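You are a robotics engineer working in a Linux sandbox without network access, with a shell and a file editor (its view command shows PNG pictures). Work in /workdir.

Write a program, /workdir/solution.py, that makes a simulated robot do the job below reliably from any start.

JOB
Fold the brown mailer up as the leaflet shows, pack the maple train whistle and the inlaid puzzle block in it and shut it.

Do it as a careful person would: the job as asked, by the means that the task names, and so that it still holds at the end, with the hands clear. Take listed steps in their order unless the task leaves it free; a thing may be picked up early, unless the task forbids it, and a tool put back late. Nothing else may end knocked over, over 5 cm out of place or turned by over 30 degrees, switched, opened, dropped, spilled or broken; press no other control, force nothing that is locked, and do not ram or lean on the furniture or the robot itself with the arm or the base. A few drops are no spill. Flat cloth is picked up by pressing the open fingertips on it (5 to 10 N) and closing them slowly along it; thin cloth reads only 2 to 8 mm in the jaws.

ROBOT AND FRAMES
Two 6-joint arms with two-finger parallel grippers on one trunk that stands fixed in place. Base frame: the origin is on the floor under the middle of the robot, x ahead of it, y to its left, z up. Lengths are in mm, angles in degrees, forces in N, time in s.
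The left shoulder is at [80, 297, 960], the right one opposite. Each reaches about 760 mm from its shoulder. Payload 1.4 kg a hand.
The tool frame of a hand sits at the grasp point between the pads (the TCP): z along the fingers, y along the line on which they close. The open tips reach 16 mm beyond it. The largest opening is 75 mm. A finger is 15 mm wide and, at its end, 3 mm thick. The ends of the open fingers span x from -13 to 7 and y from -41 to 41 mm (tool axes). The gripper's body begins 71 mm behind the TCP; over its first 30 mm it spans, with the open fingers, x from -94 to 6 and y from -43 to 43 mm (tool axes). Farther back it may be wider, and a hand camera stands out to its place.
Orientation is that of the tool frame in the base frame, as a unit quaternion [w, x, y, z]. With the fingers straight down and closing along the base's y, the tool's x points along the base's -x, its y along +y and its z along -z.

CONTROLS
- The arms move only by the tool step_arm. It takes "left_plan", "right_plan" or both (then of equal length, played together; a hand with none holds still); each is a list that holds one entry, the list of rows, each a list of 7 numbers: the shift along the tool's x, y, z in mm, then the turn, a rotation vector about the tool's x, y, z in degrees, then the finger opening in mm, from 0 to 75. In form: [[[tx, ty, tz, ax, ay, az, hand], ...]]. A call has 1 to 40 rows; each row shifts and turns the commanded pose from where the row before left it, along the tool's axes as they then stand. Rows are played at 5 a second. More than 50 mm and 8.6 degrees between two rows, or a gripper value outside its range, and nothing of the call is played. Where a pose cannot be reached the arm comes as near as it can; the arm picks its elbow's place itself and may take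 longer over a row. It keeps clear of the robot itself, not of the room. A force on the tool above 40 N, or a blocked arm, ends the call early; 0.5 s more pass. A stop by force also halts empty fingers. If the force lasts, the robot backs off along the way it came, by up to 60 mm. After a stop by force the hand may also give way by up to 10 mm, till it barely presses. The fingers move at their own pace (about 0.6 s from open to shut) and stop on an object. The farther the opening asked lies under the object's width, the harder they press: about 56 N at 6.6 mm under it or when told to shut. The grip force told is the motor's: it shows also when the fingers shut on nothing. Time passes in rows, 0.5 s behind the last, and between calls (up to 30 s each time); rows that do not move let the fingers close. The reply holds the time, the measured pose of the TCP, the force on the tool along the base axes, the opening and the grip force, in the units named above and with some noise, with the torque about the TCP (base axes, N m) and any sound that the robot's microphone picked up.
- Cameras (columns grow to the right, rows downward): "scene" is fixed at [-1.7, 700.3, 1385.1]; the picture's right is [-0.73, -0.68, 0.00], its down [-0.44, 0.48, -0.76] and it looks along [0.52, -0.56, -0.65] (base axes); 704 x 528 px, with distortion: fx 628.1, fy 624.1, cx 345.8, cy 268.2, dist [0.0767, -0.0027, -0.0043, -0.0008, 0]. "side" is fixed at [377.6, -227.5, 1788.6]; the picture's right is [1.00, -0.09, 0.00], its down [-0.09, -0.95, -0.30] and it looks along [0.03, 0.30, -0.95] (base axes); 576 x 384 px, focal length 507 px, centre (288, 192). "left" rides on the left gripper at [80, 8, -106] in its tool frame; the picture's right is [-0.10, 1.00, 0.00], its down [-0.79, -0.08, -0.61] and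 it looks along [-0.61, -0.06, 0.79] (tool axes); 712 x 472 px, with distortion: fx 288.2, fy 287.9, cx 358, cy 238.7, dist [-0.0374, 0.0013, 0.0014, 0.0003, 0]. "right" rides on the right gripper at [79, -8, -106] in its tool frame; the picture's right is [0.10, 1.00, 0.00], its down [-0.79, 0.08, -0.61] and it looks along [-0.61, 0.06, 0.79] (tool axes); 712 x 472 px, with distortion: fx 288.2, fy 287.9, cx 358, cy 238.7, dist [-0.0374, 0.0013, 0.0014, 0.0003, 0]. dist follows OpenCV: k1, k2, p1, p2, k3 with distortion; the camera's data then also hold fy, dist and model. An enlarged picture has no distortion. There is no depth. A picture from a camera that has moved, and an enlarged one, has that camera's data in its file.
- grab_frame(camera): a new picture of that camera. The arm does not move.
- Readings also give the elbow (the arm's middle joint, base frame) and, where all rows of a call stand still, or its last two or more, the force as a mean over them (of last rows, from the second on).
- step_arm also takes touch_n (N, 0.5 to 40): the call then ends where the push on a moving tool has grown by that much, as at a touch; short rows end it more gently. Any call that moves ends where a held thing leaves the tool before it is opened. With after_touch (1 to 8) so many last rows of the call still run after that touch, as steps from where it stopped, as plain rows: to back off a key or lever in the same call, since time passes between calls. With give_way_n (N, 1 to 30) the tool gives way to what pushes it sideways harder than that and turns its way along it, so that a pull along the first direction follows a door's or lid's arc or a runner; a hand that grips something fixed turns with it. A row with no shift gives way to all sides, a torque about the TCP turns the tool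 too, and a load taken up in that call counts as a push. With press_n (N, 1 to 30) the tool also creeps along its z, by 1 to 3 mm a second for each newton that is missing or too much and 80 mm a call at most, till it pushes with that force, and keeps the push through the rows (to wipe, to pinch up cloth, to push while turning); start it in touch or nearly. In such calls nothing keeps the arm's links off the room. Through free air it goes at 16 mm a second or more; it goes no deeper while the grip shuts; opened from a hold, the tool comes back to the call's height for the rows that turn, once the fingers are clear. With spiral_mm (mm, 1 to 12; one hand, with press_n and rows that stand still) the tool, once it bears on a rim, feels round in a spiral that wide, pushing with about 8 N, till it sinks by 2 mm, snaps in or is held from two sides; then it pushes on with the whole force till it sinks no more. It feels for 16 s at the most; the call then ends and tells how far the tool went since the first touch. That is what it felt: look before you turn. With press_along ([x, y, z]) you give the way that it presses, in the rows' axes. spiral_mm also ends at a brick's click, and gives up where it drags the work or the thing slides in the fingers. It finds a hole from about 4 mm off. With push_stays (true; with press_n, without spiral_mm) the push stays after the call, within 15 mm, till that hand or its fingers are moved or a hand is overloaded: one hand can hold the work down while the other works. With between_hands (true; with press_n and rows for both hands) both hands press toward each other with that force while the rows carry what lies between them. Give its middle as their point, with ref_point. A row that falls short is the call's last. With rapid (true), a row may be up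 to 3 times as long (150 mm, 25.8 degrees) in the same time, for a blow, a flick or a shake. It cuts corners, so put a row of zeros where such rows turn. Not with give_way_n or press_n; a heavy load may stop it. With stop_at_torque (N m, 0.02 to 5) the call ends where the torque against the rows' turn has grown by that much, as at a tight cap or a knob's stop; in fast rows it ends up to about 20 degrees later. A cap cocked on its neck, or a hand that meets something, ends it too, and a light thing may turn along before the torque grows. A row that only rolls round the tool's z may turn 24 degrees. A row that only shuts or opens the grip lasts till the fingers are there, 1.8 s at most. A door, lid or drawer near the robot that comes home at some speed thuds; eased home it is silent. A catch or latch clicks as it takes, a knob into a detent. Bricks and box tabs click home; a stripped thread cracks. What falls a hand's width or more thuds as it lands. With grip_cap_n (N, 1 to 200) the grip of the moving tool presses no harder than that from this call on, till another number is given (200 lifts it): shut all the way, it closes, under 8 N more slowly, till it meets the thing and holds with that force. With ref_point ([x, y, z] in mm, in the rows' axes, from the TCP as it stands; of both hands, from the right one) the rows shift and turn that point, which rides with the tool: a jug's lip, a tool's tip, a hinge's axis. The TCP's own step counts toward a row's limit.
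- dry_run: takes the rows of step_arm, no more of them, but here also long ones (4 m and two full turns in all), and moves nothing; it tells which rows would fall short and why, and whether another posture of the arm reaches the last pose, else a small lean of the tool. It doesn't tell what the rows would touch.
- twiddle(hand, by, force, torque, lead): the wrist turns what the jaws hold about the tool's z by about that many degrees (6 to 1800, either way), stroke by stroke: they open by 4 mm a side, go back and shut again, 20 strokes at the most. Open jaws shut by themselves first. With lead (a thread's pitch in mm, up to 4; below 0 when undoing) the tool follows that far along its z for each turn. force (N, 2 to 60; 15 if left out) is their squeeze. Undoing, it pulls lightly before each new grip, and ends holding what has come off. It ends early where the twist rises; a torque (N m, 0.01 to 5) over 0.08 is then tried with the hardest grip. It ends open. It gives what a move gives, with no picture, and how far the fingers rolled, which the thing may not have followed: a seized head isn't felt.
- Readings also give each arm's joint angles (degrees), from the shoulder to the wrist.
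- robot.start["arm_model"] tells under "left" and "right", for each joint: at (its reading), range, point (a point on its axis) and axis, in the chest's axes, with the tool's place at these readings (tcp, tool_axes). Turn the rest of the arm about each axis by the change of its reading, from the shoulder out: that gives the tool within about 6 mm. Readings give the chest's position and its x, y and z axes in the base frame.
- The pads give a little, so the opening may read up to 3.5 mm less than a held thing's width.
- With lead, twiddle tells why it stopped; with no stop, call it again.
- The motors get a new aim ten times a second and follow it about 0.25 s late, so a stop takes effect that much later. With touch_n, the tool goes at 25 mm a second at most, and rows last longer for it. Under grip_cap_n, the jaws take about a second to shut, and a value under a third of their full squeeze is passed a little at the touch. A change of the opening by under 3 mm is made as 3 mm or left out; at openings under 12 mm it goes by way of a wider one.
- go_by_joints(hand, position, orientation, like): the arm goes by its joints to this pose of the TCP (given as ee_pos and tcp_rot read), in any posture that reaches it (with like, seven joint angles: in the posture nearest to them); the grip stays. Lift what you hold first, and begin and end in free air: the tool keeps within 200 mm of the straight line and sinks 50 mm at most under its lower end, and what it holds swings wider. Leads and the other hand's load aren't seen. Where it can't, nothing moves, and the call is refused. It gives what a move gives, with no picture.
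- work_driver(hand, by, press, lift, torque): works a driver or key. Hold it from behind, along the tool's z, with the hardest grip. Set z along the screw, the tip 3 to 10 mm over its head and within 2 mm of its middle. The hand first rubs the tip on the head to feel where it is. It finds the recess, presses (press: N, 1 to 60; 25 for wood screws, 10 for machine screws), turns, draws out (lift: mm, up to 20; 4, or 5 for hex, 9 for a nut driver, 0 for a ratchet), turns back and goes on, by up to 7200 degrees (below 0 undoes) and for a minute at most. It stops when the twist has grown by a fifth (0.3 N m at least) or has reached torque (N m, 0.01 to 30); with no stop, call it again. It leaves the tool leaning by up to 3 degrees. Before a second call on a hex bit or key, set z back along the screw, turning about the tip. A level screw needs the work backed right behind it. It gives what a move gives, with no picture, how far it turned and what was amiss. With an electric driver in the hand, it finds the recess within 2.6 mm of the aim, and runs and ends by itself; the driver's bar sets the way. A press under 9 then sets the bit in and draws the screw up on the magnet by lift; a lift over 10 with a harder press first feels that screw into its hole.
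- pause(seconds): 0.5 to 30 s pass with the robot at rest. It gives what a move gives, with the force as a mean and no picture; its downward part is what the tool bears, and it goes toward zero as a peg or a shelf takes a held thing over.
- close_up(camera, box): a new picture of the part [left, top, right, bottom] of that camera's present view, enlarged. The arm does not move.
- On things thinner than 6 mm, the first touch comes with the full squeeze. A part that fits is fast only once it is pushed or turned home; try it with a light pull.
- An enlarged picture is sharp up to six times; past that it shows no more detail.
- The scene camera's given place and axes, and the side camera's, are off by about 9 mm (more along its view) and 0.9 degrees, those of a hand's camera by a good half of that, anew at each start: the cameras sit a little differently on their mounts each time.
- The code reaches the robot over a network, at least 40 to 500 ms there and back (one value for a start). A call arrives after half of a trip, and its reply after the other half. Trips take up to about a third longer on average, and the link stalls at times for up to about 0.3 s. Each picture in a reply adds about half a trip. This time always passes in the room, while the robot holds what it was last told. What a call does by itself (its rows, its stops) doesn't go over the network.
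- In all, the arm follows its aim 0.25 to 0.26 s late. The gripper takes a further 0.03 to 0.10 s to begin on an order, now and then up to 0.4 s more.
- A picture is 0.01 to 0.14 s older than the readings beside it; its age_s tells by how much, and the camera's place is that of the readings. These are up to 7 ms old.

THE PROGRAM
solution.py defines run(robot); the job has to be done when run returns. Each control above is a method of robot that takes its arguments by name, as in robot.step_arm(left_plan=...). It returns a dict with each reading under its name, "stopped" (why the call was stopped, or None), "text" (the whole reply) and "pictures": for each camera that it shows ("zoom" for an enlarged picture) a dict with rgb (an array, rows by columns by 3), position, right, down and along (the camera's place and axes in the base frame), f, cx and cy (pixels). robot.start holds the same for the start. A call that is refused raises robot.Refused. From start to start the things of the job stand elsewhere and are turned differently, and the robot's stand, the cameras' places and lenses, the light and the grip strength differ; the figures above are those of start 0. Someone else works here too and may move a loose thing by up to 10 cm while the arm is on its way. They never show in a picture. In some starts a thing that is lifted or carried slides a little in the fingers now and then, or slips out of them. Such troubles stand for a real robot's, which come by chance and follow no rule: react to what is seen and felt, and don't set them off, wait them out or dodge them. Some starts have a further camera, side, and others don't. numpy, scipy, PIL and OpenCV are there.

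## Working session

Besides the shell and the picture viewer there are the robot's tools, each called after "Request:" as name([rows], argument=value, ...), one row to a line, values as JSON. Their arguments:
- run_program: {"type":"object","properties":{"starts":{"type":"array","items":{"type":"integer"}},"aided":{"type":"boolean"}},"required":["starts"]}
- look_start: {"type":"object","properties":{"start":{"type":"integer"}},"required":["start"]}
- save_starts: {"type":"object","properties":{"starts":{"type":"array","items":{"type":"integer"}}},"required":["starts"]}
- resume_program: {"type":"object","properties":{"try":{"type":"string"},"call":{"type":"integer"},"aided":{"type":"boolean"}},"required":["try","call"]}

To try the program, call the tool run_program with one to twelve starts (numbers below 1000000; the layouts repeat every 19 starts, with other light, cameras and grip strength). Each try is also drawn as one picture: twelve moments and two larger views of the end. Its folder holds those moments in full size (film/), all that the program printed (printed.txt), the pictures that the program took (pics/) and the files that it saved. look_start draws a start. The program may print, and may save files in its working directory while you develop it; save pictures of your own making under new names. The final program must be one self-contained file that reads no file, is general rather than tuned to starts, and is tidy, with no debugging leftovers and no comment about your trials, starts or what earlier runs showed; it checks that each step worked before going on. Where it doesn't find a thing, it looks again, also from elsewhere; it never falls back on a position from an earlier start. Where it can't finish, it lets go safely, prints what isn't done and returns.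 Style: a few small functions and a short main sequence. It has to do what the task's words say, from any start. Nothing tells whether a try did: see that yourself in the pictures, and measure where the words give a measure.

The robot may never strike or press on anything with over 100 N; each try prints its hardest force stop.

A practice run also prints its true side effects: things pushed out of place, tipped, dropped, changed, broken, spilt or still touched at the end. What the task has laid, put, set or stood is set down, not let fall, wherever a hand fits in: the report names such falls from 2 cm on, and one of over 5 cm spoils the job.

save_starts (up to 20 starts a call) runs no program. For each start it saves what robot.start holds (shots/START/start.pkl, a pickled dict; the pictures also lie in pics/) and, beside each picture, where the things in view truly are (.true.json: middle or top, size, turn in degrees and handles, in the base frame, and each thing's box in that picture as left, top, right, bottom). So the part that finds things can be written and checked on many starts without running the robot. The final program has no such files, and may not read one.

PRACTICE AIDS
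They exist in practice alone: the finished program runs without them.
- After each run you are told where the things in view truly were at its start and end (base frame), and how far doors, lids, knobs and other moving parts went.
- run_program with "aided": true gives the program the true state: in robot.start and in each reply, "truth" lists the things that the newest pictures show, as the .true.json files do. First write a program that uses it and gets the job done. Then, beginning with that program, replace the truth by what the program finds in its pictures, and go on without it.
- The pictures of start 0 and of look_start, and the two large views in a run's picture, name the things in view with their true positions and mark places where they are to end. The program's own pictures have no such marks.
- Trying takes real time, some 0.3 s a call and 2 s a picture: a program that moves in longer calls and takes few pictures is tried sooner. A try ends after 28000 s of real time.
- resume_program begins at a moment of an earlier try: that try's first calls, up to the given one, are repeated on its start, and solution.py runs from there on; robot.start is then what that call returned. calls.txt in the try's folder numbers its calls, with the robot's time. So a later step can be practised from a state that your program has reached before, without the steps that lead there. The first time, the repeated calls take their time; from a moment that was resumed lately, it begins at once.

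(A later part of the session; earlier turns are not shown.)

Request:
run_program(starts=[1901,1902,1903,1906,1907,1908,1910,1913,1916,1917,1918], aided=true)

```text
start 1901: the program ran to its end; ended at 2217 s after 710 calls; force stops 0; side effects: none; picture: runs/070_start1901/film.png
truly, at the start (base frame, mm): brown mailer middle [330.0, 99.0, 741.0], turned -103.0 degrees; maple train whistle middle [310.0, -261.0, 752.0], turned 172.0 degrees; brown mailer inside top [334.0, 98.0, 743.0], turned -103.0 degrees; inlaid puzzle block middle [293.0, -346.0, 752.0], turned 165.0 degrees; brown mailer right inner wall middle [289.0, -89.0, 741.0], turned to 0.0 degrees (shut 90.0, open 0.0); brown mailer right wall top middle [296.0, -58.0, 741.0], turned to 0.0 degrees (shut 90.0, open 0.0); brown mailer right outer wall middle [303.0, -26.0, 741.0], turned to -0.0 degrees (shut 90.0, open 0.0); brown mailer left inner wall middle [372.0, 288.0, 741.0], turned to 0.0 degrees (shut 90.0, open 0.0); order tray middle [302.0, -305.0, 746.0], turned 169.0 degrees; brown mailer right back ear middle [389.0, -38.0, 741.0], turned to 0.0 degrees (shut 90.0, open 0.0); brown mailer left wall top middle [365.0, 256.0, 741.0], turned to 0.0 degrees (shut 90.0, open 0.0); brown mailer left front ear middle [272.0, 236.0, 741.0], turned to -0.0 degrees (shut 90.0, open 0.0); brown mailer right front ear middle [219.0, 0.0, 741.0], turned to -0.0 degrees (shut 90.0, open 0.0); brown mailer left outer wall middle [358.0, 224.0, 741.0], turned to -0.0 degrees (shut 90.0, open 0.0); brown mailer right lid wing middle [479.0, -45.0, 741.0], turned to 0.0 degrees (shut 90.0, open 0.0); brown mailer left back ear middle [442.0, 199.0, 741.0], turned to 0.0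 degrees (shut 90.0, open 0.0)
truly, at the end (base frame, mm): brown mailer middle [368.0, 91.0, 741.0], turned -89.0 degrees; maple train whistle middle [404.0, 82.0, 751.0], turned -89.0 degrees; brown mailer inside top [372.0, 91.0, 743.0], turned -89.0 degrees; inlaid puzzle block middle [351.0, 56.0, 751.0], turned -87.0 degrees; order tray middle [302.0, -302.0, 746.0], turned 169.0 degrees; brown mailer left wall top middle [366.0, 186.0, 801.0], turned to 77.1 degrees (shut 90.0, open 0.0); brown mailer left front ear middle [332.0, 185.0, 770.0], turned to 89.5 degrees (shut 90.0, open 0.0); brown mailer left outer wall middle [366.0, 189.0, 771.0], turned to 89.7 degrees (shut 90.0, open 0.0); brown mailer left inner wall middle [366.0, 182.0, 773.0], turned to 102.0 degrees (shut 90.0, open 0.0); brown mailer left lid wing middle [366.0, 173.0, 777.0], turned to 103.2 degrees (shut 90.0, open 0.0); brown mailer left back ear middle [398.0, 187.0, 769.0], turned to 89.5 degrees (shut 90.0, open 0.0); brown mailer front wall middle [308.0, 90.0, 771.0], turned to 89.2 degrees (shut 90.0, open 0.0); brown mailer tuck flap middle [311.0, 90.0, 770.0], turned to 88.5 degrees (shut 90.0, open 0.0); brown mailer lid middle [368.0, 91.0, 798.0], turned to 91.1 degrees (shut 90.0, open 0.0)
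truly, parts that move: brown mailer right inner wall turns from 90 (shut) to 0 (open) degrees: 0 at the start, 0 to 106.9 on the way, 100.8 at the end; brown mailer right wall top turns from 90 (shut) to 0 (open) degrees: 0 at the start, 0 to 80.4 on the way, 78.3 at the end; brown mailer right outer wall turns from 90 (shut) to 0 (open) degrees: -0 at the start, -0.3 to 90.5 on the way, 89.6 at the end; brown mailer left inner wall turns from 90 (shut) to 0 (open) degrees: 0 at the start, 0 to 110.8 on the way, 102 at the end; brown mailer right back ear turns from 90 (shut) to 0 (open) degrees: 0 at the start, -27.8 to 151.7 on the way, 89.5 at the end; brown mailer left wall top turns from 90 (shut) to 0 (open) degrees: 0 at the start, 0 to 82 on the way, 77.1 at the end; brown mailer left front ear turns from 90 (shut) to 0 (open) degrees: -0 at the start, -35.2 to 151.5 on the way, 89.5 at the end; brown mailer right front ear turns from 90 (shut) to 0 (open) degrees: -0 at the start, -4.2 to 162.1 on the way, 89.6 at the end
DONE lid=91 tuck=88 LO=90 LT=77 LI=102 Lf=90 Lb=90 LW=103 RO=90 RT=78 RI=101 Rf=90 Rb=90 RW=103 | [368.  91.   1.] z741 t0

start 1902: the program ran to its end; ended at 2062 s after 661 calls; force stops 0; side effects: none; picture: runs/070_start1902/film.png
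truly, at the start (base frame, mm): brown mailer middle [371.0, 273.0, 741.0], turned -82.0 degrees; maple train whistle middle [478.0, -200.0, 752.0], turned -73.0 degrees; brown mailer inside top [375.0, 273.0, 743.0], turned -82.0 degrees; inlaid puzzle block middle [562.0, -179.0, 752.0], turned -80.0 degrees; brown mailer front wall middle [283.0, 261.0, 741.0], turned to 0.0 degrees (shut 90.0, open 0.0); brown mailer right front ear middle [301.0, 141.0, 741.0], turned to -0.0 degrees (shut 90.0, open 0.0); brown mailer right outer wall middle [388.0, 146.0, 741.0], turned to -0.0 degrees (shut 90.0, open 0.0); brown mailer right wall top middle [393.0, 114.0, 741.0], turned to 0.0 degrees (shut 90.0, open 0.0); brown mailer left front ear middle [268.0, 381.0, 741.0], turned to -0.0 degrees (shut 90.0, open 0.0); brown mailer back wall middle [459.0, 285.0, 741.0], turned to -0.0 degrees (shut 90.0, open 0.0); brown mailer left outer wall middle [353.0, 400.0, 741.0], turned to -0.0 degrees (shut 90.0, open 0.0); brown mailer right inner wall middle [397.0, 82.0, 741.0], turned to 0.0 degrees (shut 90.0, open 0.0); brown mailer right back ear middle [474.0, 165.0, 741.0], turned to 0.0 degrees (shut 90.0, open 0.0); brown mailer left wall top middle [349.0, 432.0, 741.0], turned to 0.0 degrees (shut 90.0, open 0.0); brown mailer left back ear middle [441.0, 405.0, 741.0], turned to 0.0 degrees (shut 90.0, open 0.0); brown mailer left inner wall middle [344.0, 464.0, 741.0], turned to 0.0 degrees (shut 90.0, open 0.0)
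truly, at the end (base frame, mm): brown mailer middle [384.0, 77.0, 741.0], turned -91.0 degrees; maple train whistle middle [420.0, 71.0, 751.0], turned -90.0 degrees; brown mailer inside top [388.0, 77.0, 743.0], turned -91.0 degrees; inlaid puzzle block middle [365.0, 52.0, 751.0], turned -93.0 degrees; brown mailer left wall top middle [386.0, 172.0, 801.0], turned to 78.5 degrees (shut 90.0, open 0.0); brown mailer left front ear middle [353.0, 173.0, 770.0], turned to 89.5 degrees (shut 90.0, open 0.0); brown mailer left outer wall middle [386.0, 175.0, 771.0], turned to 89.6 degrees (shut 90.0, open 0.0); brown mailer left inner wall middle [386.0, 168.0, 773.0], turned to 100.7 degrees (shut 90.0, open 0.0); brown mailer left lid wing middle [386.0, 159.0, 777.0], turned to 103.2 degrees (shut 90.0, open 0.0); brown mailer left back ear middle [419.0, 171.0, 769.0], turned to 89.5 degrees (shut 90.0, open 0.0)
truly, parts that move: brown mailer front wall turns from 90 (shut) to 0 (open) degrees: 0 at the start, -1.4 to 137.6 on the way, 89.1 at the end; brown mailer right front ear turns from 90 (shut) to 0 (open) degrees: -0 at the start, -4.2 to 157.4 on the way, 89.5 at the end; brown mailer right outer wall turns from 90 (shut) to 0 (open) degrees: -0 at the start, -0 to 90.5 on the way, 89.6 at the end; brown mailer right wall top turns from 90 (shut) to 0 (open) degrees: 0 at the start, 0 to 82.2 on the way, 80.9 at the end; brown mailer left front ear turns from 90 (shut) to 0 (open) degrees: -0 at the start, -34.9 to 151.5 on the way, 89.5 at the end; brown mailer back wall turns from 90 (shut) to 0 (open) degrees: -0 at the start, -0.6 to 146.7 on the way, 91.3 at the end; brown mailer left outer wall turns from 90 (shut) to 0 (open) degrees: -0 at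 the start, -0.1 to 90.4 on the way, 89.6 at the end; brown mailer right inner wall turns from 90 (shut) to 0 (open) degrees: 0 at the start, 0 to 111.3 on the way, 98.3 at the end
DONE lid=91 tuck=89 LO=90 LT=78 LI=101 Lf=90 Lb=90 LW=103 RO=90 RT=81 RI=98 Rf=90 Rb=90 RW=103 | [384.  77.  -1.] z741 t0

start 1903: the program ran to its end; ended at 2197 s after 695 calls; force stops 0; side effects: none; picture: runs/070_start1903/film.png
truly, at the start (base frame, mm): brown mailer middle [468.0, 237.0, 741.0], turned -53.0 degrees; maple train whistle middle [461.0, -94.0, 752.0], turned -146.0 degrees; brown mailer inside top [471.0, 239.0, 743.0], turned -53.0 degrees; inlaid puzzle block middle [506.0, -168.0, 752.0], turned -153.0 degrees; brown mailer left front ear middle [325.0, 280.0, 741.0], turned to -0.0 degrees (shut 90.0, open 0.0); brown mailer front wall middle [398.0, 183.0, 741.0], turned to 0.0 degrees (shut 90.0, open 0.0); brown mailer left outer wall middle [391.0, 339.0, 741.0], turned to -0.0 degrees (shut 90.0, open 0.0); brown mailer left wall top middle [371.0, 365.0, 741.0], turned to 0.0 degrees (shut 90.0, open 0.0); brown mailer left inner wall middle [351.0, 390.0, 741.0], turned to 0.0 degrees (shut 90.0, open 0.0); brown mailer right front ear middle [472.0, 88.0, 741.0], turned to -0.0 degrees (shut 90.0, open 0.0); brown mailer left back ear middle [464.0, 386.0, 741.0], turned to 0.0 degrees (shut 90.0, open 0.0); brown mailer back wall middle [539.0, 291.0, 741.0], turned to -0.0 degrees (shut 90.0, open 0.0); brown mailer right outer wall middle [546.0, 135.0, 741.0], turned to -0.0 degrees (shut 90.0, open 0.0); brown mailer right wall top middle [566.0, 109.0, 741.0], turned to 0.0 degrees (shut 90.0, open 0.0); brown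 mailer right back ear middle [611.0, 193.0, 741.0], turned to 0.0 degrees (shut 90.0, open 0.0); brown mailer left lid wing middle [543.0, 430.0, 741.0], turned to 0.0 degrees (shut 90.0, open 0.0)
truly, at the end (base frame, mm): brown mailer middle [383.0, 94.0, 741.0], turned -90.0 degrees; maple train whistle middle [415.0, 89.0, 751.0], turned -87.0 degrees; inlaid puzzle block middle [364.0, 63.0, 751.0], turned -89.0 degrees; brown mailer left wall top middle [382.0, 189.0, 801.0], turned to 77.4 degrees (shut 90.0, open 0.0); brown mailer left front ear middle [349.0, 189.0, 770.0], turned to 89.6 degrees (shut 90.0, open 0.0); brown mailer left outer wall middle [382.0, 193.0, 771.0], turned to 89.7 degrees (shut 90.0, open 0.0); brown mailer left inner wall middle [382.0, 186.0, 773.0], turned to 101.7 degrees (shut 90.0, open 0.0); brown mailer left lid wing middle [382.0, 176.0, 777.0], turned to 103.2 degrees (shut 90.0, open 0.0); brown mailer left back ear middle [414.0, 190.0, 769.0], turned to 89.5 degrees (shut 90.0, open 0.0); brown mailer front wall middle [324.0, 94.0, 771.0], turned to 89.2 degrees (shut 90.0, open 0.0); brown mailer tuck flap middle [327.0, 94.0, 770.0], turned to 88.4 degrees (shut 90.0, open 0.0)
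truly, parts that move: brown mailer left front ear turns from 90 (shut) to 0 (open) degrees: -0 at the start, -34.3 to 154.2 on the way, 89.6 at the end; brown mailer front wall turns from 90 (shut) to 0 (open) degrees: 0 at the start, -0.2 to 137.9 on the way, 89.2 at the end; brown mailer left outer wall turns from 90 (shut) to 0 (open) degrees: -0 at the start, -0 to 90.5 on the way, 89.7 at the end; brown mailer left wall top turns from 90 (shut) to 0 (open) degrees: 0 at the start, -0.1 to 80.3 on the way, 77.4 at the end; brown mailer left inner wall turns from 90 (shut) to 0 (open) degrees: 0 at the start, -0.1 to 110.5 on the way, 101.7 at the end; brown mailer right front ear turns from 90 (shut) to 0 (open) degrees: -0 at the start, -4.6 to 155.1 on the way, 89.5 at the end; brown mailer left back ear turns from 90 (shut) to 0 (open) degrees: 0 at the start, -37.1 to 152.5 on the way, 89.5 at the end; brown mailer back wall turns from 90 (shut) to 0 (open) degrees: -0 at the start, -0.2 to 148.1 on the way, 91.2 at the end
DONE lid=91 tuck=88 LO=90 LT=77 LI=102 Lf=90 Lb=90 LW=103 RO=90 RT=78 RI=101 Rf=90 Rb=90 RW=103 | [383.  94.   0.] z741 t0

start 1906: the program ran to its end; ended at 2186 s after 678 calls; force stops 0; side effects: none; picture: runs/070_start1906/film.png
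truly, at the start (base frame, mm): brown mailer middle [397.0, 57.0, 741.0], turned -103.0 degrees; maple train whistle middle [540.0, -360.0, 752.0], turned -71.0 degrees; brown mailer inside top [401.0, 56.0, 743.0], turned -103.0 degrees; inlaid puzzle block middle [623.0, -336.0, 752.0], turned -78.0 degrees; brown mailer front wall middle [311.0, 76.0, 741.0], turned to 0.0 degrees (shut 90.0, open 0.0); brown mailer left front ear middle [340.0, 194.0, 741.0], turned to -0.0 degrees (shut 90.0, open 0.0); brown mailer left outer wall middle [426.0, 181.0, 741.0], turned to -0.0 degrees (shut 90.0, open 0.0); brown mailer right front ear middle [285.0, -42.0, 741.0], turned to -0.0 degrees (shut 90.0, open 0.0); brown mailer left wall top middle [434.0, 213.0, 741.0], turned to 0.0 degrees (shut 90.0, open 0.0); brown mailer right outer wall middle [369.0, -68.0, 741.0], turned to -0.0 degrees (shut 90.0, open 0.0); brown mailer back wall middle [484.0, 37.0, 741.0], turned to -0.0 degrees (shut 90.0, open 0.0); brown mailer left inner wall middle [441.0, 245.0, 741.0], turned to 0.0 degrees (shut 90.0, open 0.0); brown mailer right wall top middle [361.0, -100.0, 741.0], turned to 0.0 degrees (shut 90.0, open 0.0); brown mailer left back ear middle [510.0, 155.0, 741.0], turned to 0.0 degrees (shut 90.0, open 0.0); brown mailer right back ear middle [455.0, -81.0, 741.0], turned to 0.0 degrees (shut 90.0, open 0.0); brown mailer right inner wall middle [354.0, -132.0, 741.0], turned to 0.0 degrees (shut 90.0, open 0.0)
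truly, at the end (base frame, mm): brown mailer middle [373.0, 80.0, 741.0], turned -90.0 degrees; maple train whistle middle [409.0, 71.0, 751.0], turned -90.0 degrees; brown mailer inside top [377.0, 80.0, 743.0], turned -90.0 degrees; inlaid puzzle block middle [356.0, 53.0, 751.0], turned -91.0 degrees; brown mailer left wall top middle [373.0, 175.0, 801.0], turned to 77.0 degrees (shut 90.0, open 0.0); brown mailer left front ear middle [339.0, 174.0, 770.0], turned to 89.5 degrees (shut 90.0, open 0.0); brown mailer left outer wall middle [373.0, 178.0, 771.0], turned to 89.7 degrees (shut 90.0, open 0.0); brown mailer left inner wall middle [373.0, 171.0, 773.0], turned to 102.2 degrees (shut 90.0, open 0.0); brown mailer left lid wing middle [373.0, 162.0, 777.0], turned to 103.2 degrees (shut 90.0, open 0.0); brown mailer left back ear middle [405.0, 175.0, 769.0], turned to 89.5 degrees (shut 90.0, open 0.0); brown mailer front wall middle [314.0, 79.0, 771.0], turned to 89.1 degrees (shut 90.0, open 0.0); brown mailer tuck flap middle [317.0, 79.0, 770.0], turned to 88.5 degrees (shut 90.0, open 0.0); brown mailer lid middle [374.0, 80.0, 798.0], turned to 91.0 degrees (shut 90.0, open 0.0)
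truly, parts that move: brown mailer front wall turns from 90 (shut) to 0 (open) degrees: 0 at the start, 0 to 138.8 on the way, 89.1 at the end; brown mailer left front ear turns from 90 (shut) to 0 (open) degrees: -0 at the start, -34.4 to 150.9 on the way, 89.5 at the end; brown mailer left outer wall turns from 90 (shut) to 0 (open) degrees: -0 at the start, -0 to 90.5 on the way, 89.7 at the end; brown mailer right front ear turns from 90 (shut) to 0 (open) degrees: -0 at the start, -6 to 155.5 on the way, 89.5 at the end; brown mailer left wall top turns from 90 (shut) to 0 (open) degrees: 0 at the start, -0.1 to 79.9 on the way, 77 at the end; brown mailer right outer wall turns from 90 (shut) to 0 (open) degrees: -0 at the start, -0.2 to 90.5 on the way, 89.6 at the end; brown mailer back wall turns from 90 (shut) to 0 (open) degrees: -0 at the start, -0.6 to 146.9 on the way, 91.3 at the end; brown mailer left inner wall turns from 90 (shut) to 0 (open) degrees: 0 at the start, 0 to 112.7 on the way, 102.2 at the end
DONE lid=91 tuck=88 LO=90 LT=77 LI=102 Lf=90 Lb=90 LW=103 RO=90 RT=79 RI=100 Rf=90 Rb=90 RW=103 | [373.  80.   0.] z741 t0

start 1907: the program ran to its end; ended at 2262 s after 698 calls; force stops 1, the hardest at 40 N; side effects: none; picture: runs/070_start1907/film.png
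truly, at the start (base frame, mm): brown mailer middle [264.0, 111.0, 741.0], turned -87.0 degrees; maple train whistle middle [251.0, -220.0, 752.0], turned -139.0 degrees; brown mailer inside top [268.0, 112.0, 743.0], turned -87.0 degrees; inlaid puzzle block middle [305.0, -288.0, 752.0], turned -146.0 degrees; brown mailer back wall middle [352.0, 115.0, 741.0], turned to -0.0 degrees (shut 90.0, open 0.0); brown mailer right back ear middle [356.0, -6.0, 741.0], turned to 0.0 degrees (shut 90.0, open 0.0); order tray middle [279.0, -255.0, 746.0], turned -142.0 degrees; brown mailer right outer wall middle [269.0, -16.0, 741.0], turned to -0.0 degrees (shut 90.0, open 0.0); brown mailer right inner wall middle [272.0, -81.0, 741.0], turned to 0.0 degrees (shut 90.0, open 0.0); brown mailer lid middle [439.0, 119.0, 741.0], turned to -0.0 degrees (shut 90.0, open 0.0); brown mailer right wall top middle [271.0, -49.0, 741.0], turned to 0.0 degrees (shut 90.0, open 0.0); brown mailer right lid wing middle [445.0, 11.0, 741.0], turned to 0.0 degrees (shut 90.0, open 0.0); brown mailer front wall middle [175.0, 107.0, 741.0], turned to 0.0 degrees (shut 90.0, open 0.0); brown mailer right front ear middle [182.0, -13.0, 741.0], turned to -0.0 degrees (shut 90.0, open 0.0); brown mailer left back ear middle [345.0, 236.0, 741.0], turned to 0.0 degrees (shut 90.0, open 0.0); brown mailer left outer wall middle [258.0, 239.0, 741.0], turned to -0.0 degrees (shut 90.0, open 0.0)
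truly, at the end (base frame, mm): brown mailer middle [374.0, 74.0, 741.0], turned -89.0 degrees; maple train whistle middle [407.0, 61.0, 751.0], turned -90.0 degrees; order tray middle [272.0, -245.0, 746.0], turned -141.0 degrees; brown mailer left wall top middle [373.0, 169.0, 801.0], turned to 78.8 degrees (shut 90.0, open 0.0); brown mailer left front ear middle [339.0, 168.0, 770.0], turned to 89.5 degrees (shut 90.0, open 0.0); brown mailer left outer wall middle [373.0, 172.0, 771.0], turned to 89.6 degrees (shut 90.0, open 0.0); brown mailer left inner wall middle [373.0, 165.0, 773.0], turned to 100.4 degrees (shut 90.0, open 0.0); brown mailer left lid wing middle [373.0, 156.0, 777.0], turned to 103.2 degrees (shut 90.0, open 0.0); brown mailer left back ear middle [405.0, 169.0, 769.0], turned to 89.5 degrees (shut 90.0, open 0.0)
truly, parts that move: brown mailer back wall turns from 90 (shut) to 0 (open) degrees: -0 at the start, -0.4 to 148.1 on the way, 91.2 at the end; brown mailer right back ear turns from 90 (shut) to 0 (open) degrees: 0 at the start, -28.2 to 148.8 on the way, 89.5 at the end; brown mailer right outer wall turns from 90 (shut) to 0 (open) degrees: -0 at the start, -0.3 to 90.5 on the way, 89.7 at the end; brown mailer right inner wall turns from 90 (shut) to 0 (open) degrees: 0 at the start, 0 to 111.4 on the way, 100.9 at the end; brown mailer lid turns from 90 (shut) to 0 (open) degrees: -0 at the start, -3.5 to 91.1 on the way, 91.1 at the end; brown mailer right wall top turns from 90 (shut) to 0 (open) degrees: 0 at the start, 0 to 82.3 on the way, 78.2 at the end; brown mailer right lid wing turns from 90 (shut) to 0 (open) degrees: 0 at the start, -2.9 to 172 on the way, 103.2 at the end; brown mailer front wall turns from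 90 (shut) to 0 (open) degrees: 0 at the start, -1 to 137.3 on the way, 89.2 at the end
DONE lid=91 tuck=88 LO=90 LT=79 LI=100 Lf=90 Lb=90 LW=103 RO=90 RT=78 RI=101 Rf=90 Rb=90 RW=103 | [374.  74.   1.] z741 t0

start 1908: the program ran to its end; ended at 2181 s after 667 calls; force stops 0; side effects: none; picture: runs/070_start1908/film.png
truly, at the start (base frame, mm): brown mailer middle [329.0, 240.0, 741.0], turned -68.0 degrees; maple train whistle middle [450.0, -77.0, 752.0], turned -133.0 degrees; brown mailer inside top [333.0, 241.0, 743.0], turned -68.0 degrees; inlaid puzzle block middle [511.0, -139.0, 752.0], turned -140.0 degrees; brown mailer front wall middle [248.0, 207.0, 741.0], turned to 0.0 degrees (shut 90.0, open 0.0); brown mailer right outer wall middle [377.0, 121.0, 741.0], turned to -0.0 degrees (shut 90.0, open 0.0); brown mailer back wall middle [412.0, 273.0, 741.0], turned to -0.0 degrees (shut 90.0, open 0.0); brown mailer right front ear middle [294.0, 95.0, 741.0], turned to -0.0 degrees (shut 90.0, open 0.0); brown mailer right back ear middle [456.0, 160.0, 741.0], turned to 0.0 degrees (shut 90.0, open 0.0); brown mailer right wall top middle [390.0, 90.0, 741.0], turned to 0.0 degrees (shut 90.0, open 0.0); brown mailer left outer wall middle [282.0, 358.0, 741.0], turned to -0.0 degrees (shut 90.0, open 0.0); brown mailer right inner wall middle [402.0, 60.0, 741.0], turned to 0.0 degrees (shut 90.0, open 0.0); brown mailer left front ear middle [203.0, 319.0, 741.0], turned to -0.0 degrees (shut 90.0, open 0.0); brown mailer left back ear middle [365.0, 384.0, 741.0], turned to 0.0 degrees (shut 90.0, open 0.0); brown mailer lid middle [492.0, 305.0, 741.0], turned to -0.0 degrees (shut 90.0, open 0.0); brown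 mailer left wall top middle [269.0, 389.0, 741.0], turned to 0.0 degrees (shut 90.0, open 0.0)
truly, at the end (base frame, mm): brown mailer middle [388.0, 154.0, 741.0], turned -91.0 degrees; maple train whistle middle [423.0, 154.0, 751.0], turned -90.0 degrees; brown mailer inside top [392.0, 154.0, 743.0], turned -91.0 degrees; inlaid puzzle block middle [369.0, 130.0, 751.0], turned -91.0 degrees; brown mailer left wall top middle [389.0, 249.0, 801.0], turned to 75.9 degrees (shut 90.0, open 0.0); brown mailer left front ear middle [355.0, 250.0, 770.0], turned to 89.5 degrees (shut 90.0, open 0.0); brown mailer left outer wall middle [389.0, 253.0, 771.0], turned to 89.7 degrees (shut 90.0, open 0.0); brown mailer left inner wall middle [389.0, 246.0, 773.0], turned to 103.2 degrees (shut 90.0, open 0.0); brown mailer left lid wing middle [389.0, 236.0, 777.0], turned to 103.2 degrees (shut 90.0, open 0.0); brown mailer left back ear middle [421.0, 249.0, 769.0], turned to 89.5 degrees (shut 90.0, open 0.0); brown mailer front wall middle [328.0, 155.0, 771.0], turned to 89.1 degrees (shut 90.0, open 0.0); brown mailer tuck flap middle [331.0, 155.0, 770.0], turned to 88.6 degrees (shut 90.0, open 0.0); brown mailer lid middle [388.0, 154.0, 798.0], turned to 91.0 degrees (shut 90.0, open 0.0); brown mailer back wall middle [446.0, 154.0, 771.0], turned to 91.3 degrees (shut 90.0, open 0.0)
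truly, parts that move: brown mailer front wall turns from 90 (shut) to 0 (open) degrees: 0 at the start, -1.3 to 136.9 on the way, 89.1 at the end; brown mailer right outer wall turns from 90 (shut) to 0 (open) degrees: -0 at the start, -0.6 to 90.5 on the way, 89.6 at the end; brown mailer back wall turns from 90 (shut) to 0 (open) degrees: -0 at the start, -0.5 to 146.5 on the way, 91.3 at the end; brown mailer right front ear turns from 90 (shut) to 0 (open) degrees: -0 at the start, -3.3 to 157.9 on the way, 89.5 at the end; brown mailer right back ear turns from 90 (shut) to 0 (open) degrees: 0 at the start, -24.7 to 156.3 on the way, 89.5 at the end; brown mailer right wall top turns from 90 (shut) to 0 (open) degrees: 0 at the start, 0 to 84.1 on the way, 78.3 at the end; brown mailer left outer wall turns from 90 (shut) to 0 (open) degrees: -0 at the start, -0 to 90.5 on the way, 89.7 at the end; brown mailer right inner wall turns from 90 (shut) to 0 (open) degrees: 0 at the start, 0 to 108.5 on the way, 100.9 at the end
DONE lid=91 tuck=89 LO=90 LT=76 LI=103 Lf=90 Lb=90 LW=103 RO=90 RT=78 RI=101 Rf=90 Rb=90 RW=103 | [388. 154.  -1.] z741 t0

start 1910: the program ran to its end; ended at 2279 s after 658 calls; force stops 0; side effects: none; picture: runs/070_start1910/film.png
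truly, at the start (base frame, mm): brown mailer middle [467.0, 205.0, 741.0], turned -58.0 degrees; maple train whistle middle [543.0, -120.0, 752.0], turned 130.0 degrees; brown mailer inside top [470.0, 207.0, 743.0], turned -58.0 degrees; inlaid puzzle block middle [473.0, -172.0, 752.0], turned 123.0 degrees; brown mailer left front ear middle [328.0, 261.0, 741.0], turned to -0.0 degrees (shut 90.0, open 0.0); brown mailer front wall middle [392.0, 158.0, 741.0], turned to 0.0 degrees (shut 90.0, open 0.0); brown mailer left outer wall middle [398.0, 313.0, 741.0], turned to -0.0 degrees (shut 90.0, open 0.0); brown mailer left wall top middle [381.0, 341.0, 741.0], turned to 0.0 degrees (shut 90.0, open 0.0); brown mailer left inner wall middle [363.0, 368.0, 741.0], turned to 0.0 degrees (shut 90.0, open 0.0); brown mailer left back ear middle [476.0, 354.0, 741.0], turned to 0.0 degrees (shut 90.0, open 0.0); brown mailer right front ear middle [457.0, 56.0, 741.0], turned to -0.0 degrees (shut 90.0, open 0.0); brown mailer back wall middle [542.0, 252.0, 741.0], turned to -0.0 degrees (shut 90.0, open 0.0); brown mailer right outer wall middle [535.0, 97.0, 741.0], turned to -0.0 degrees (shut 90.0, open 0.0); brown mailer right wall top middle [552.0, 69.0, 741.0], turned to 0.0 degrees (shut 90.0, open 0.0); brown mailer left lid wing middle [558.0, 391.0, 741.0], turned to 0.0 degrees (shut 90.0, open 0.0); brown mailer right back ear middle [605.0, 149.0, 741.0], turned to 0.0 degrees (shut 90.0, open 0.0)
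truly, at the end (base frame, mm): brown mailer middle [387.0, 78.0, 741.0], turned -90.0 degrees; maple train whistle middle [425.0, 66.0, 751.0], turned 93.0 degrees; brown mailer inside top [391.0, 78.0, 743.0], turned -90.0 degrees; inlaid puzzle block middle [370.0, 46.0, 751.0], turned 89.0 degrees; brown mailer left wall top middle [388.0, 173.0, 801.0], turned to 80.0 degrees (shut 90.0, open 0.0); brown mailer left front ear middle [355.0, 173.0, 770.0], turned to 89.5 degrees (shut 90.0, open 0.0); brown mailer left outer wall middle [388.0, 176.0, 771.0], turned to 89.6 degrees (shut 90.0, open 0.0); brown mailer left inner wall middle [388.0, 169.0, 773.0], turned to 99.2 degrees (shut 90.0, open 0.0); brown mailer left lid wing middle [388.0, 160.0, 777.0], turned to 103.2 degrees (shut 90.0, open 0.0); brown mailer left back ear middle [420.0, 173.0, 769.0], turned to 89.5 degrees (shut 90.0, open 0.0)
truly, parts that move: brown mailer left front ear turns from 90 (shut) to 0 (open) degrees: -0 at the start, -34.6 to 155.7 on the way, 89.5 at the end; brown mailer front wall turns from 90 (shut) to 0 (open) degrees: 0 at the start, -1.3 to 137.3 on the way, 89.2 at the end; brown mailer left outer wall turns from 90 (shut) to 0 (open) degrees: -0 at the start, -0 to 90.5 on the way, 89.6 at the end; brown mailer left wall top turns from 90 (shut) to 0 (open) degrees: 0 at the start, 0 to 81.5 on the way, 80 at the end; brown mailer left inner wall turns from 90 (shut) to 0 (open) degrees: 0 at the start, 0 to 109.4 on the way, 99.2 at the end; brown mailer left back ear turns from 90 (shut) to 0 (open) degrees: 0 at the start, -32.6 to 155.3 on the way, 89.5 at the end; brown mailer right front ear turns from 90 (shut) to 0 (open) degrees: -0 at the start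, -3.8 to 162.8 on the way, 89.5 at the end; brown mailer back wall turns from 90 (shut) to 0 (open) degrees: -0 at the start, -0.5 to 147.7 on the way, 91.2 at the end
DONE lid=91 tuck=88 LO=90 LT=80 LI=99 Lf=90 Lb=90 LW=103 RO=90 RT=78 RI=101 Rf=90 Rb=90 RW=103 | [387.  78.   0.] z741 t0

start 1913: the program ran to its end; ended at 2240 s after 672 calls; force stops 1, the hardest at 40 N; side effects: none; picture: runs/070_start1913/film.png
truly, at the start (base frame, mm): brown mailer middle [299.0, 222.0, 741.0], turned -95.0 degrees; maple train whistle middle [495.0, -179.0, 752.0], turned 46.0 degrees; brown mailer inside top [303.0, 221.0, 743.0], turned -95.0 degrees; inlaid puzzle block middle [436.0, -115.0, 752.0], turned 39.0 degrees; brown mailer back wall middle [387.0, 213.0, 741.0], turned to -0.0 degrees (shut 90.0, open 0.0); brown mailer right back ear middle [374.0, 93.0, 741.0], turned to 0.0 degrees (shut 90.0, open 0.0); brown mailer right outer wall middle [287.0, 94.0, 741.0], turned to -0.0 degrees (shut 90.0, open 0.0); brown mailer front wall middle [211.0, 230.0, 741.0], turned to -0.0 degrees (shut 90.0, open 0.0); brown mailer lid middle [473.0, 205.0, 741.0], turned to -0.0 degrees (shut 90.0, open 0.0); brown mailer left back ear middle [397.0, 334.0, 741.0], turned to 0.0 degrees (shut 90.0, open 0.0); brown mailer left outer wall middle [311.0, 349.0, 741.0], turned to -0.0 degrees (shut 90.0, open 0.0); brown mailer right wall top middle [283.0, 61.0, 741.0], turned to 0.0 degrees (shut 90.0, open 0.0); brown mailer right lid wing middle [464.0, 97.0, 741.0], turned to 0.0 degrees (shut 90.0, open 0.0); brown mailer right front ear middle [200.0, 109.0, 741.0], turned to -0.0 degrees (shut 90.0, open 0.0); brown mailer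 left wall top middle [314.0, 382.0, 741.0], turned to 0.0 degrees (shut 90.0, open 0.0); brown mailer left lid wing middle [485.0, 313.0, 741.0], turned to 0.0 degrees (shut 90.0, open 0.0)
truly, at the end (base frame, mm): brown mailer middle [388.0, 117.0, 741.0], turned -87.0 degrees; maple train whistle middle [418.0, 117.0, 751.0], turned 93.0 degrees; brown mailer inside top [392.0, 118.0, 743.0], turned -87.0 degrees; inlaid puzzle block middle [369.0, 88.0, 751.0], turned 93.0 degrees; brown mailer left wall top middle [383.0, 213.0, 801.0], turned to 77.9 degrees (shut 90.0, open 0.0); brown mailer left front ear middle [350.0, 211.0, 770.0], turned to 89.5 degrees (shut 90.0, open 0.0); brown mailer left outer wall middle [383.0, 216.0, 771.0], turned to 89.7 degrees (shut 90.0, open 0.0); brown mailer left inner wall middle [383.0, 209.0, 773.0], turned to 101.2 degrees (shut 90.0, open 0.0); brown mailer left lid wing middle [383.0, 199.0, 777.0], turned to 103.2 degrees (shut 90.0, open 0.0); brown mailer left back ear middle [415.0, 214.0, 769.0], turned to 89.5 degrees (shut 90.0, open 0.0); brown mailer front wall middle [328.0, 114.0, 771.0], turned to 89.1 degrees (shut 90.0, open 0.0); brown mailer tuck flap middle [331.0, 115.0, 770.0], turned to 88.6 degrees (shut 90.0, open 0.0); brown mailer lid middle [388.0, 118.0, 798.0], turned to 91.0 degrees (shut 90.0, open 0.0)
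truly, parts that move: brown mailer back wall turns from 90 (shut) to 0 (open) degrees: -0 at the start, -0.1 to 147.6 on the way, 91.3 at the end; brown mailer right back ear turns from 90 (shut) to 0 (open) degrees: 0 at the start, -27.8 to 152.4 on the way, 89.5 at the end; brown mailer right outer wall turns from 90 (shut) to 0 (open) degrees: -0 at the start, -0 to 90.4 on the way, 89.6 at the end; brown mailer front wall turns from 90 (shut) to 0 (open) degrees: -0 at the start, -0.4 to 137.6 on the way, 89.1 at the end; brown mailer lid turns from 90 (shut) to 0 (open) degrees: -0 at the start, -1.8 to 91 on the way, 91 at the end; brown mailer left back ear turns from 90 (shut) to 0 (open) degrees: 0 at the start, -30.5 to 154.7 on the way, 89.5 at the end; brown mailer left outer wall turns from 90 (shut) to 0 (open) degrees: -0 at the start, -0.1 to 90.5 on the way, 89.7 at the end; brown mailer right wall top turns from 90 (shut) to 0 (open) degrees: 0 at the start, 0 to 80.7 on the way, 78.6 at the end
DONE lid=91 tuck=89 LO=90 LT=78 LI=101 Lf=90 Lb=90 LW=103 RO=90 RT=79 RI=100 Rf=90 Rb=90 RW=101 | [388. 117.   3.] z741 t0

start 1916: the program ran to its end; ended at 2171 s after 678 calls; force stops 0; side effects: none; picture: runs/070_start1916/film.png
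truly, at the start (base frame, mm): brown mailer middle [325.0, 108.0, 741.0], turned -86.0 degrees; maple train whistle middle [295.0, -268.0, 752.0], turned -96.0 degrees; brown mailer inside top [329.0, 108.0, 743.0], turned -86.0 degrees; inlaid puzzle block middle [381.0, -283.0, 752.0], turned -103.0 degrees; order tray middle [340.0, -276.0, 746.0], turned -99.0 degrees; brown mailer front wall middle [237.0, 102.0, 741.0], turned to 0.0 degrees (shut 90.0, open 0.0); brown mailer back wall middle [413.0, 114.0, 741.0], turned to -0.0 degrees (shut 90.0, open 0.0); brown mailer right inner wall middle [338.0, -85.0, 741.0], turned to 0.0 degrees (shut 90.0, open 0.0); brown mailer right outer wall middle [334.0, -20.0, 741.0], turned to -0.0 degrees (shut 90.0, open 0.0); brown mailer left outer wall middle [316.0, 236.0, 741.0], turned to -0.0 degrees (shut 90.0, open 0.0); brown mailer right front ear middle [246.0, -19.0, 741.0], turned to -0.0 degrees (shut 90.0, open 0.0); brown mailer left front ear middle [230.0, 223.0, 741.0], turned to -0.0 degrees (shut 90.0, open 0.0); brown mailer right back ear middle [420.0, -7.0, 741.0], turned to 0.0 degrees (shut 90.0, open 0.0); brown mailer left back ear middle [404.0, 235.0, 741.0], turned to 0.0 degrees (shut 90.0, open 0.0); brown mailer right wall top middle [336.0, -52.0, 741.0], turned to 0.0 degrees (shut 90.0, open 0.0); brown mailer left wall top middle [314.0, 269.0, 741.0], turned to 0.0 degrees (shut 90.0, open 0.0)
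truly, at the end (base frame, mm): brown mailer middle [376.0, 84.0, 741.0], turned -89.0 degrees; maple train whistle middle [409.0, 79.0, 751.0], turned -88.0 degrees; brown mailer inside top [380.0, 84.0, 743.0], turned -89.0 degrees; inlaid puzzle block middle [358.0, 61.0, 751.0], turned -90.0 degrees; order tray middle [338.0, -276.0, 746.0], turned -99.0 degrees; brown mailer left wall top middle [375.0, 179.0, 801.0], turned to 75.9 degrees (shut 90.0, open 0.0); brown mailer left front ear middle [342.0, 178.0, 770.0], turned to 89.5 degrees (shut 90.0, open 0.0); brown mailer left outer wall middle [375.0, 182.0, 771.0], turned to 89.7 degrees (shut 90.0, open 0.0); brown mailer left inner wall middle [376.0, 175.0, 773.0], turned to 103.2 degrees (shut 90.0, open 0.0); brown mailer left lid wing middle [376.0, 166.0, 777.0], turned to 103.2 degrees (shut 90.0, open 0.0); brown mailer left back ear middle [408.0, 179.0, 769.0], turned to 89.5 degrees (shut 90.0, open 0.0)
truly, parts that move: brown mailer front wall turns from 90 (shut) to 0 (open) degrees: 0 at the start, -1 to 137.6 on the way, 89.3 at the end; brown mailer back wall turns from 90 (shut) to 0 (open) degrees: -0 at the start, -1 to 146.5 on the way, 90.9 at the end; brown mailer right inner wall turns from 90 (shut) to 0 (open) degrees: 0 at the start, 0 to 108.8 on the way, 100.3 at the end; brown mailer right outer wall turns from 90 (shut) to 0 (open) degrees: -0 at the start, -0.2 to 90.5 on the way, 89.6 at the end; brown mailer left outer wall turns from 90 (shut) to 0 (open) degrees: -0 at the start, -0 to 90.5 on the way, 89.7 at the end; brown mailer right front ear turns from 90 (shut) to 0 (open) degrees: -0 at the start, -4.2 to 153.5 on the way, 89.5 at the end; brown mailer left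 front ear turns from 90 (shut) to 0 (open) degrees: -0 at the start, -35.1 to 149.7 on the way, 89.5 at the end; brown mailer right back ear turns from 90 (shut) to 0 (open) degrees: 0 at the start, -24.8 to 154.1 on the way, 89.5 at the end
DONE lid=91 tuck=88 LO=90 LT=76 LI=103 Lf=90 Lb=90 LW=103 RO=90 RT=79 RI=100 Rf=90 Rb=90 RW=103 | [376.  84.   1.] z741 t0

start 1917: the program ran to its end; ended at 2286 s after 700 calls; force stops 0; side effects: none; picture: runs/070_start1917/film.png
truly, at the start (base frame, mm): brown mailer middle [472.0, 242.0, 741.0], turned -129.0 degrees; maple train whistle middle [500.0, -187.0, 752.0], turned -30.0 degrees; brown mailer inside top [475.0, 240.0, 743.0], turned -129.0 degrees; inlaid puzzle block middle [547.0, -113.0, 752.0], turned -37.0 degrees; brown mailer left front ear middle [481.0, 391.0, 741.0], turned to -0.0 degrees (shut 90.0, open 0.0); brown mailer front wall middle [404.0, 298.0, 741.0], turned to 0.0 degrees (shut 90.0, open 0.0); brown mailer left outer wall middle [553.0, 342.0, 741.0], turned to -0.0 degrees (shut 90.0, open 0.0); brown mailer left wall top middle [573.0, 367.0, 741.0], turned to 0.0 degrees (shut 90.0, open 0.0); brown mailer left inner wall middle [594.0, 392.0, 741.0], turned to 0.0 degrees (shut 90.0, open 0.0); brown mailer right front ear middle [328.0, 203.0, 741.0], turned to -0.0 degrees (shut 90.0, open 0.0); order tray middle [524.0, -149.0, 746.0], turned -33.0 degrees
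truly, at the end (base frame, mm): brown mailer middle [407.0, 76.0, 741.0], turned -91.0 degrees; maple train whistle middle [446.0, 76.0, 751.0], turned 86.0 degrees; brown mailer inside top [411.0, 76.0, 743.0], turned -91.0 degrees; inlaid puzzle block middle [391.0, 45.0, 751.0], turned 86.0 degrees; brown mailer left wall top middle [409.0, 171.0, 801.0], turned to 75.8 degrees (shut 90.0, open 0.0); brown mailer left front ear middle [376.0, 172.0, 770.0], turned to 89.5 degrees (shut 90.0, open 0.0); brown mailer left outer wall middle [410.0, 175.0, 771.0], turned to 89.7 degrees (shut 90.0, open 0.0); brown mailer left inner wall middle [409.0, 168.0, 773.0], turned to 103.3 degrees (shut 90.0, open 0.0); brown mailer left lid wing middle [409.0, 158.0, 777.0], turned to 103.2 degrees (shut 90.0, open 0.0); brown mailer left back ear middle [442.0, 171.0, 769.0], turned to 89.5 degrees (shut 90.0, open 0.0)
truly, parts that move: brown mailer left front ear turns from 90 (shut) to 0 (open) degrees: -0 at the start, -30.4 to 150.6 on the way, 89.5 at the end; brown mailer front wall turns from 90 (shut) to 0 (open) degrees: 0 at the start, -3.6 to 123.8 on the way, 89.2 at the end; brown mailer left outer wall turns from 90 (shut) to 0 (open) degrees: -0 at the start, -0 to 90.5 on the way, 89.7 at the end; brown mailer left wall top turns from 90 (shut) to 0 (open) degrees: 0 at the start, 0 to 79.5 on the way, 75.8 at the end; brown mailer left inner wall turns from 90 (shut) to 0 (open) degrees: 0 at the start, 0 to 111.1 on the way, 103.3 at the end; brown mailer right front ear turns from 90 (shut) to 0 (open) degrees: -0 at the start, -0 to 155.9 on the way, 89.5 at the end; brown mailer right outer wall turns from 90 (shut) to 0 (open) degrees: -0 at the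 start, -0.1 to 90.5 on the way, 89.6 at the end; brown mailer right wall top turns from 90 (shut) to 0 (open) degrees: 0 at the start, 0 to 81.9 on the way, 80 at the end
DONE lid=91 tuck=88 LO=90 LT=76 LI=103 Lf=90 Lb=90 LW=103 RO=90 RT=80 RI=99 Rf=90 Rb=90 RW=89 | [407.  76.  -1.] z741 t0

start 1918: the program ran to its end; ended at 2204 s after 644 calls; force stops 0; side effects: none; picture: runs/070_start1918/film.png
truly, at the start (base frame, mm): brown mailer middle [276.0, 164.0, 741.0], turned -64.0 degrees; maple train whistle middle [346.0, -246.0, 752.0], turned -117.0 degrees; brown mailer inside top [279.0, 166.0, 743.0], turned -64.0 degrees; inlaid puzzle block middle [421.0, -289.0, 752.0], turned -124.0 degrees; brown mailer back wall middle [355.0, 204.0, 741.0], turned to -0.0 degrees (shut 90.0, open 0.0); brown mailer right outer wall middle [332.0, 50.0, 741.0], turned to -0.0 degrees (shut 90.0, open 0.0); brown mailer right front ear middle [251.0, 17.0, 741.0], turned to -0.0 degrees (shut 90.0, open 0.0); brown mailer front wall middle [196.0, 125.0, 741.0], turned to 0.0 degrees (shut 90.0, open 0.0); brown mailer right back ear middle [407.0, 94.0, 741.0], turned to 0.0 degrees (shut 90.0, open 0.0); brown mailer right wall top middle [347.0, 20.0, 741.0], turned to 0.0 degrees (shut 90.0, open 0.0); brown mailer right inner wall middle [361.0, -9.0, 741.0], turned to 0.0 degrees (shut 90.0, open 0.0); brown mailer left outer wall middle [219.0, 279.0, 741.0], turned to -0.0 degrees (shut 90.0, open 0.0); brown mailer lid middle [433.0, 242.0, 741.0], turned to -0.0 degrees (shut 90.0, open 0.0); brown mailer left back ear middle [300.0, 312.0, 741.0], turned to 0.0 degrees (shut 90.0, open 0.0); brown mailer right lid wing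 middle [482.0, 145.0, 741.0], turned to 0.0 degrees (shut 90.0, open 0.0); brown mailer left front ear middle [144.0, 234.0, 741.0], turned to -0.0 degrees (shut 90.0, open 0.0)
truly, at the end (base frame, mm): brown mailer middle [380.0, 70.0, 741.0], turned -96.0 degrees; maple train whistle middle [415.0, 62.0, 751.0], turned -95.0 degrees; inlaid puzzle block middle [360.0, 49.0, 751.0], turned -97.0 degrees; order tray middle [388.0, -271.0, 746.0], turned -119.0 degrees; brown mailer left wall top middle [389.0, 165.0, 801.0], turned to 76.6 degrees (shut 90.0, open 0.0); brown mailer left front ear middle [356.0, 168.0, 770.0], turned to 89.5 degrees (shut 90.0, open 0.0); brown mailer left outer wall middle [390.0, 168.0, 771.0], turned to 89.7 degrees (shut 90.0, open 0.0); brown mailer left inner wall middle [389.0, 161.0, 773.0], turned to 102.6 degrees (shut 90.0, open 0.0); brown mailer left lid wing middle [388.0, 152.0, 777.0], turned to 103.2 degrees (shut 90.0, open 0.0); brown mailer left back ear middle [422.0, 162.0, 769.0], turned to 89.5 degrees (shut 90.0, open 0.0)
truly, parts that move: brown mailer back wall turns from 90 (shut) to 0 (open) degrees: -0 at the start, -0.2 to 147.2 on the way, 91.1 at the end; brown mailer right outer wall turns from 90 (shut) to 0 (open) degrees: -0 at the start, -0.2 to 90.5 on the way, 89.7 at the end; brown mailer right front ear turns from 90 (shut) to 0 (open) degrees: -0 at the start, -4.5 to 150.9 on the way, 89.5 at the end; brown mailer front wall turns from 90 (shut) to 0 (open) degrees: 0 at the start, -1.2 to 137.8 on the way, 89.3 at the end; brown mailer right back ear turns from 90 (shut) to 0 (open) degrees: 0 at the start, -27 to 152.1 on the way, 89.5 at the end; brown mailer right wall top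 turns from 90 (shut) to 0 (open) degrees: 0 at the start, 0 to 80.8 on the way, 77.4 at the end; brown mailer right inner wall turns from 90 (shut) to 0 (open) degrees: 0 at the start, 0 to 110.8 on the way, 101.7 at the end; brown mailer left outer wall turns from 90 (shut) to 0 (open) degrees: -0 at the start, -0 to 90.5 on the way, 89.7 at the end
DONE lid=91 tuck=88 LO=90 LT=77 LI=103 Lf=90 Lb=90 LW=103 RO=90 RT=77 RI=102 Rf=90 Rb=90 RW=103 | [380.  70.  -6.] z741 t0
```

```bash
cd /workdir/runs; for d in 070_start1908 070_start1916 070_start1917; do echo $d; sed -n '/MARK squeezed left/,$p' $d/log.txt | grep -E "LT=|click" | sed -E 's/^\[([0-9]+)\] ([a-z]+).*LT=([0-9]+).*/\2:\3/; s/^MARK ([a-z_]+).*LT=([0-9]+).*/M\1:\2/; s/.*click.*/CLICK/' | grep -v DONE | awk -F: '{if($2!=p||$1=="CLICK")printf "%s ",$0; p=$2}'; echo; done; echo; grep -h -i -E "rim|press" 059*/log.txt 060_start9/log.txt 062_start38/log.txt 062_start53/log.txt| cut -c1-170 | head -14; grep -h DONE 062*/log.txt 064*/log.txt | cut -c1-120 | head; for d in 070*; do echo "$d $(grep leant $d/log.txt | sed -E 's/.* w([0-9]+)\/.*/\1/' | tr '\n' ' ')"; done | cut -c10- | tr '\n' ';'
```

```text
070_start1908
Msqueezed:70 regrip:71 lean:72 lean:74 lean:76 CLICK lean:80 away:75 CLICK lean:75 shut:76 
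070_start1916
Msqueezed:70 regrip:69 lean:70 lean:72 lean:75 lean:79 CLICK lean:83 away:75 CLICK lean:75 shut:76 
070_start1917
Msqueezed:69 lean:71 lean:73 lean:76 CLICK lean:80 away:75 CLICK lean:75 shut:76 

--- press_rim left
rim [1. 0. 0. 0. 0. 0. 0. 0. 0. 1.] 9.13478181605886
[393] rim l[ 1.1 88.7 65.5] F[0 0 2] w50/0 F=87 B=89 LO=90 LT=78 LI=101 Lf=90 Lb=90 RO=90 RT=76 RI=103 Rf=90 Rb=90 | [388.  59.   0.] z741 t0
[394] rim l[ 1.1 89.3 64.7] F[0 0 8] w50/0 F=87 B=89 LO=90 LT=78 LI=101 Lf=90 Lb=90 RO=90 RT=76 RI=103 Rf=90 Rb=90 | [388.  59.   0.] z741 t0
[395] rim l[ 0.4 89.4 63.9] F[-1  0 12] w50/0 F=87 B=89 LO=90 LT=78 LI=101 Lf=90 Lb=90 RO=90 RT=76 RI=103 Rf=90 Rb=90 | [388.  59.   0.] z741 t0
[396] rim l[-0.2 90.3 62.2] F[ 1  0 16] w50/0 F=87 B=89 RO=90 RT=76 RI=103 Rf=90 Rb=90 | [388.  59.   0.] z741 t0
[397] rim l[-1.5 90.3 60.7] F[ 1 -1 20] w50/0 F=87 B=89 RO=90 RT=76 RI=103 Rf=90 Rb=90 | [388.  59.   0.] z741 t0
[398] rim l[-3.6 90.7 59.3] F[ 0  0 25] w50/0 F=87 B=89 RO=90 RT=76 RI=103 Rf=90 Rb=90 | [388.  59.   0.] z741 t0
[399] rim l[-0.2 88.  62.3] F[ 2  0 15] w50/0 F=87 B=89 RO=90 RT=76 RI=103 Rf=90 Rb=90 | [388.  59.   0.] z741 t0
[400] rim l[ 1.  86.6 64.3] F[2 1 4] w50/0 F=87 B=89 RO=90 RT=76 RI=103 Rf=90 Rb=90 | [388.  59.   0.] z741 t0
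[401] rim l[-0.1 89.7 89.2] F[ 0  0 -2] w50/0 F=87 B=89 RO=90 RT=76 RI=103 Rf=90 Rb=90 | [388.  59.   0.] z741 t0
--- press_rim right
rim [11.  1.  0.  0.  0.  0.  0.  0.  0. 14.] 49.90925183810713
[415] rim r[  2.  -93.9  73.7] F[0 0 4] w50/0 F=89 B=89 RO=90 RT=81 RI=99 Rf=90 Rb=90 | [388.  59.   0.] z741 t0
DONE lid=91 tuck=88 LW=103 RW=101 | [391.  83.  -2.] z741 t0
DONE lid=50 tuck=55 LW=103 RW=103 | [400.  93.   1.] z741 t0
DONE lid=50 tuck=56 LW=103 RW=103 | [403.  59.  -8.] z741 t0
DONE lid=52 tuck=56 LW=103 RW=103 | [358.  73.  -1.] z741 t0
DONE lid=49 tuck=55 LW=103 RW=103 | [382.  83.  -2.] z741 t0
DONE lid=53 tuck=58 LW=103 RW=103 | [377. 100.   4.] z741 t0
DONE lid=91 tuck=88 LW=103 RW=103 | [395.  67.   1.] z741 t0
DONE lid=91 tuck=88 LW=103 RW=100 | [397.  67.  -2.] z741 t0
DONE lid=91 tuck=88 LW=103 RW=103 | [396.  61.   2.] z741 t0
DONE F=89 B=91 lid=91 tuck=88 LO=90 LT=80 LI=100 Lf=90 Lb=90 LW=103 RW=103 | [384.  99.   1.] z741 t0
1901 48 30 48 ;1902 50 50 ;1903 49 51 ;1906 48 51 ;1907 50 31 50 ;1908 50 32 49 ;1910 50 48 ;1913 50 51 ;1916 51 51 ;1917 25 49 49 ;1918 49 50 ;
```

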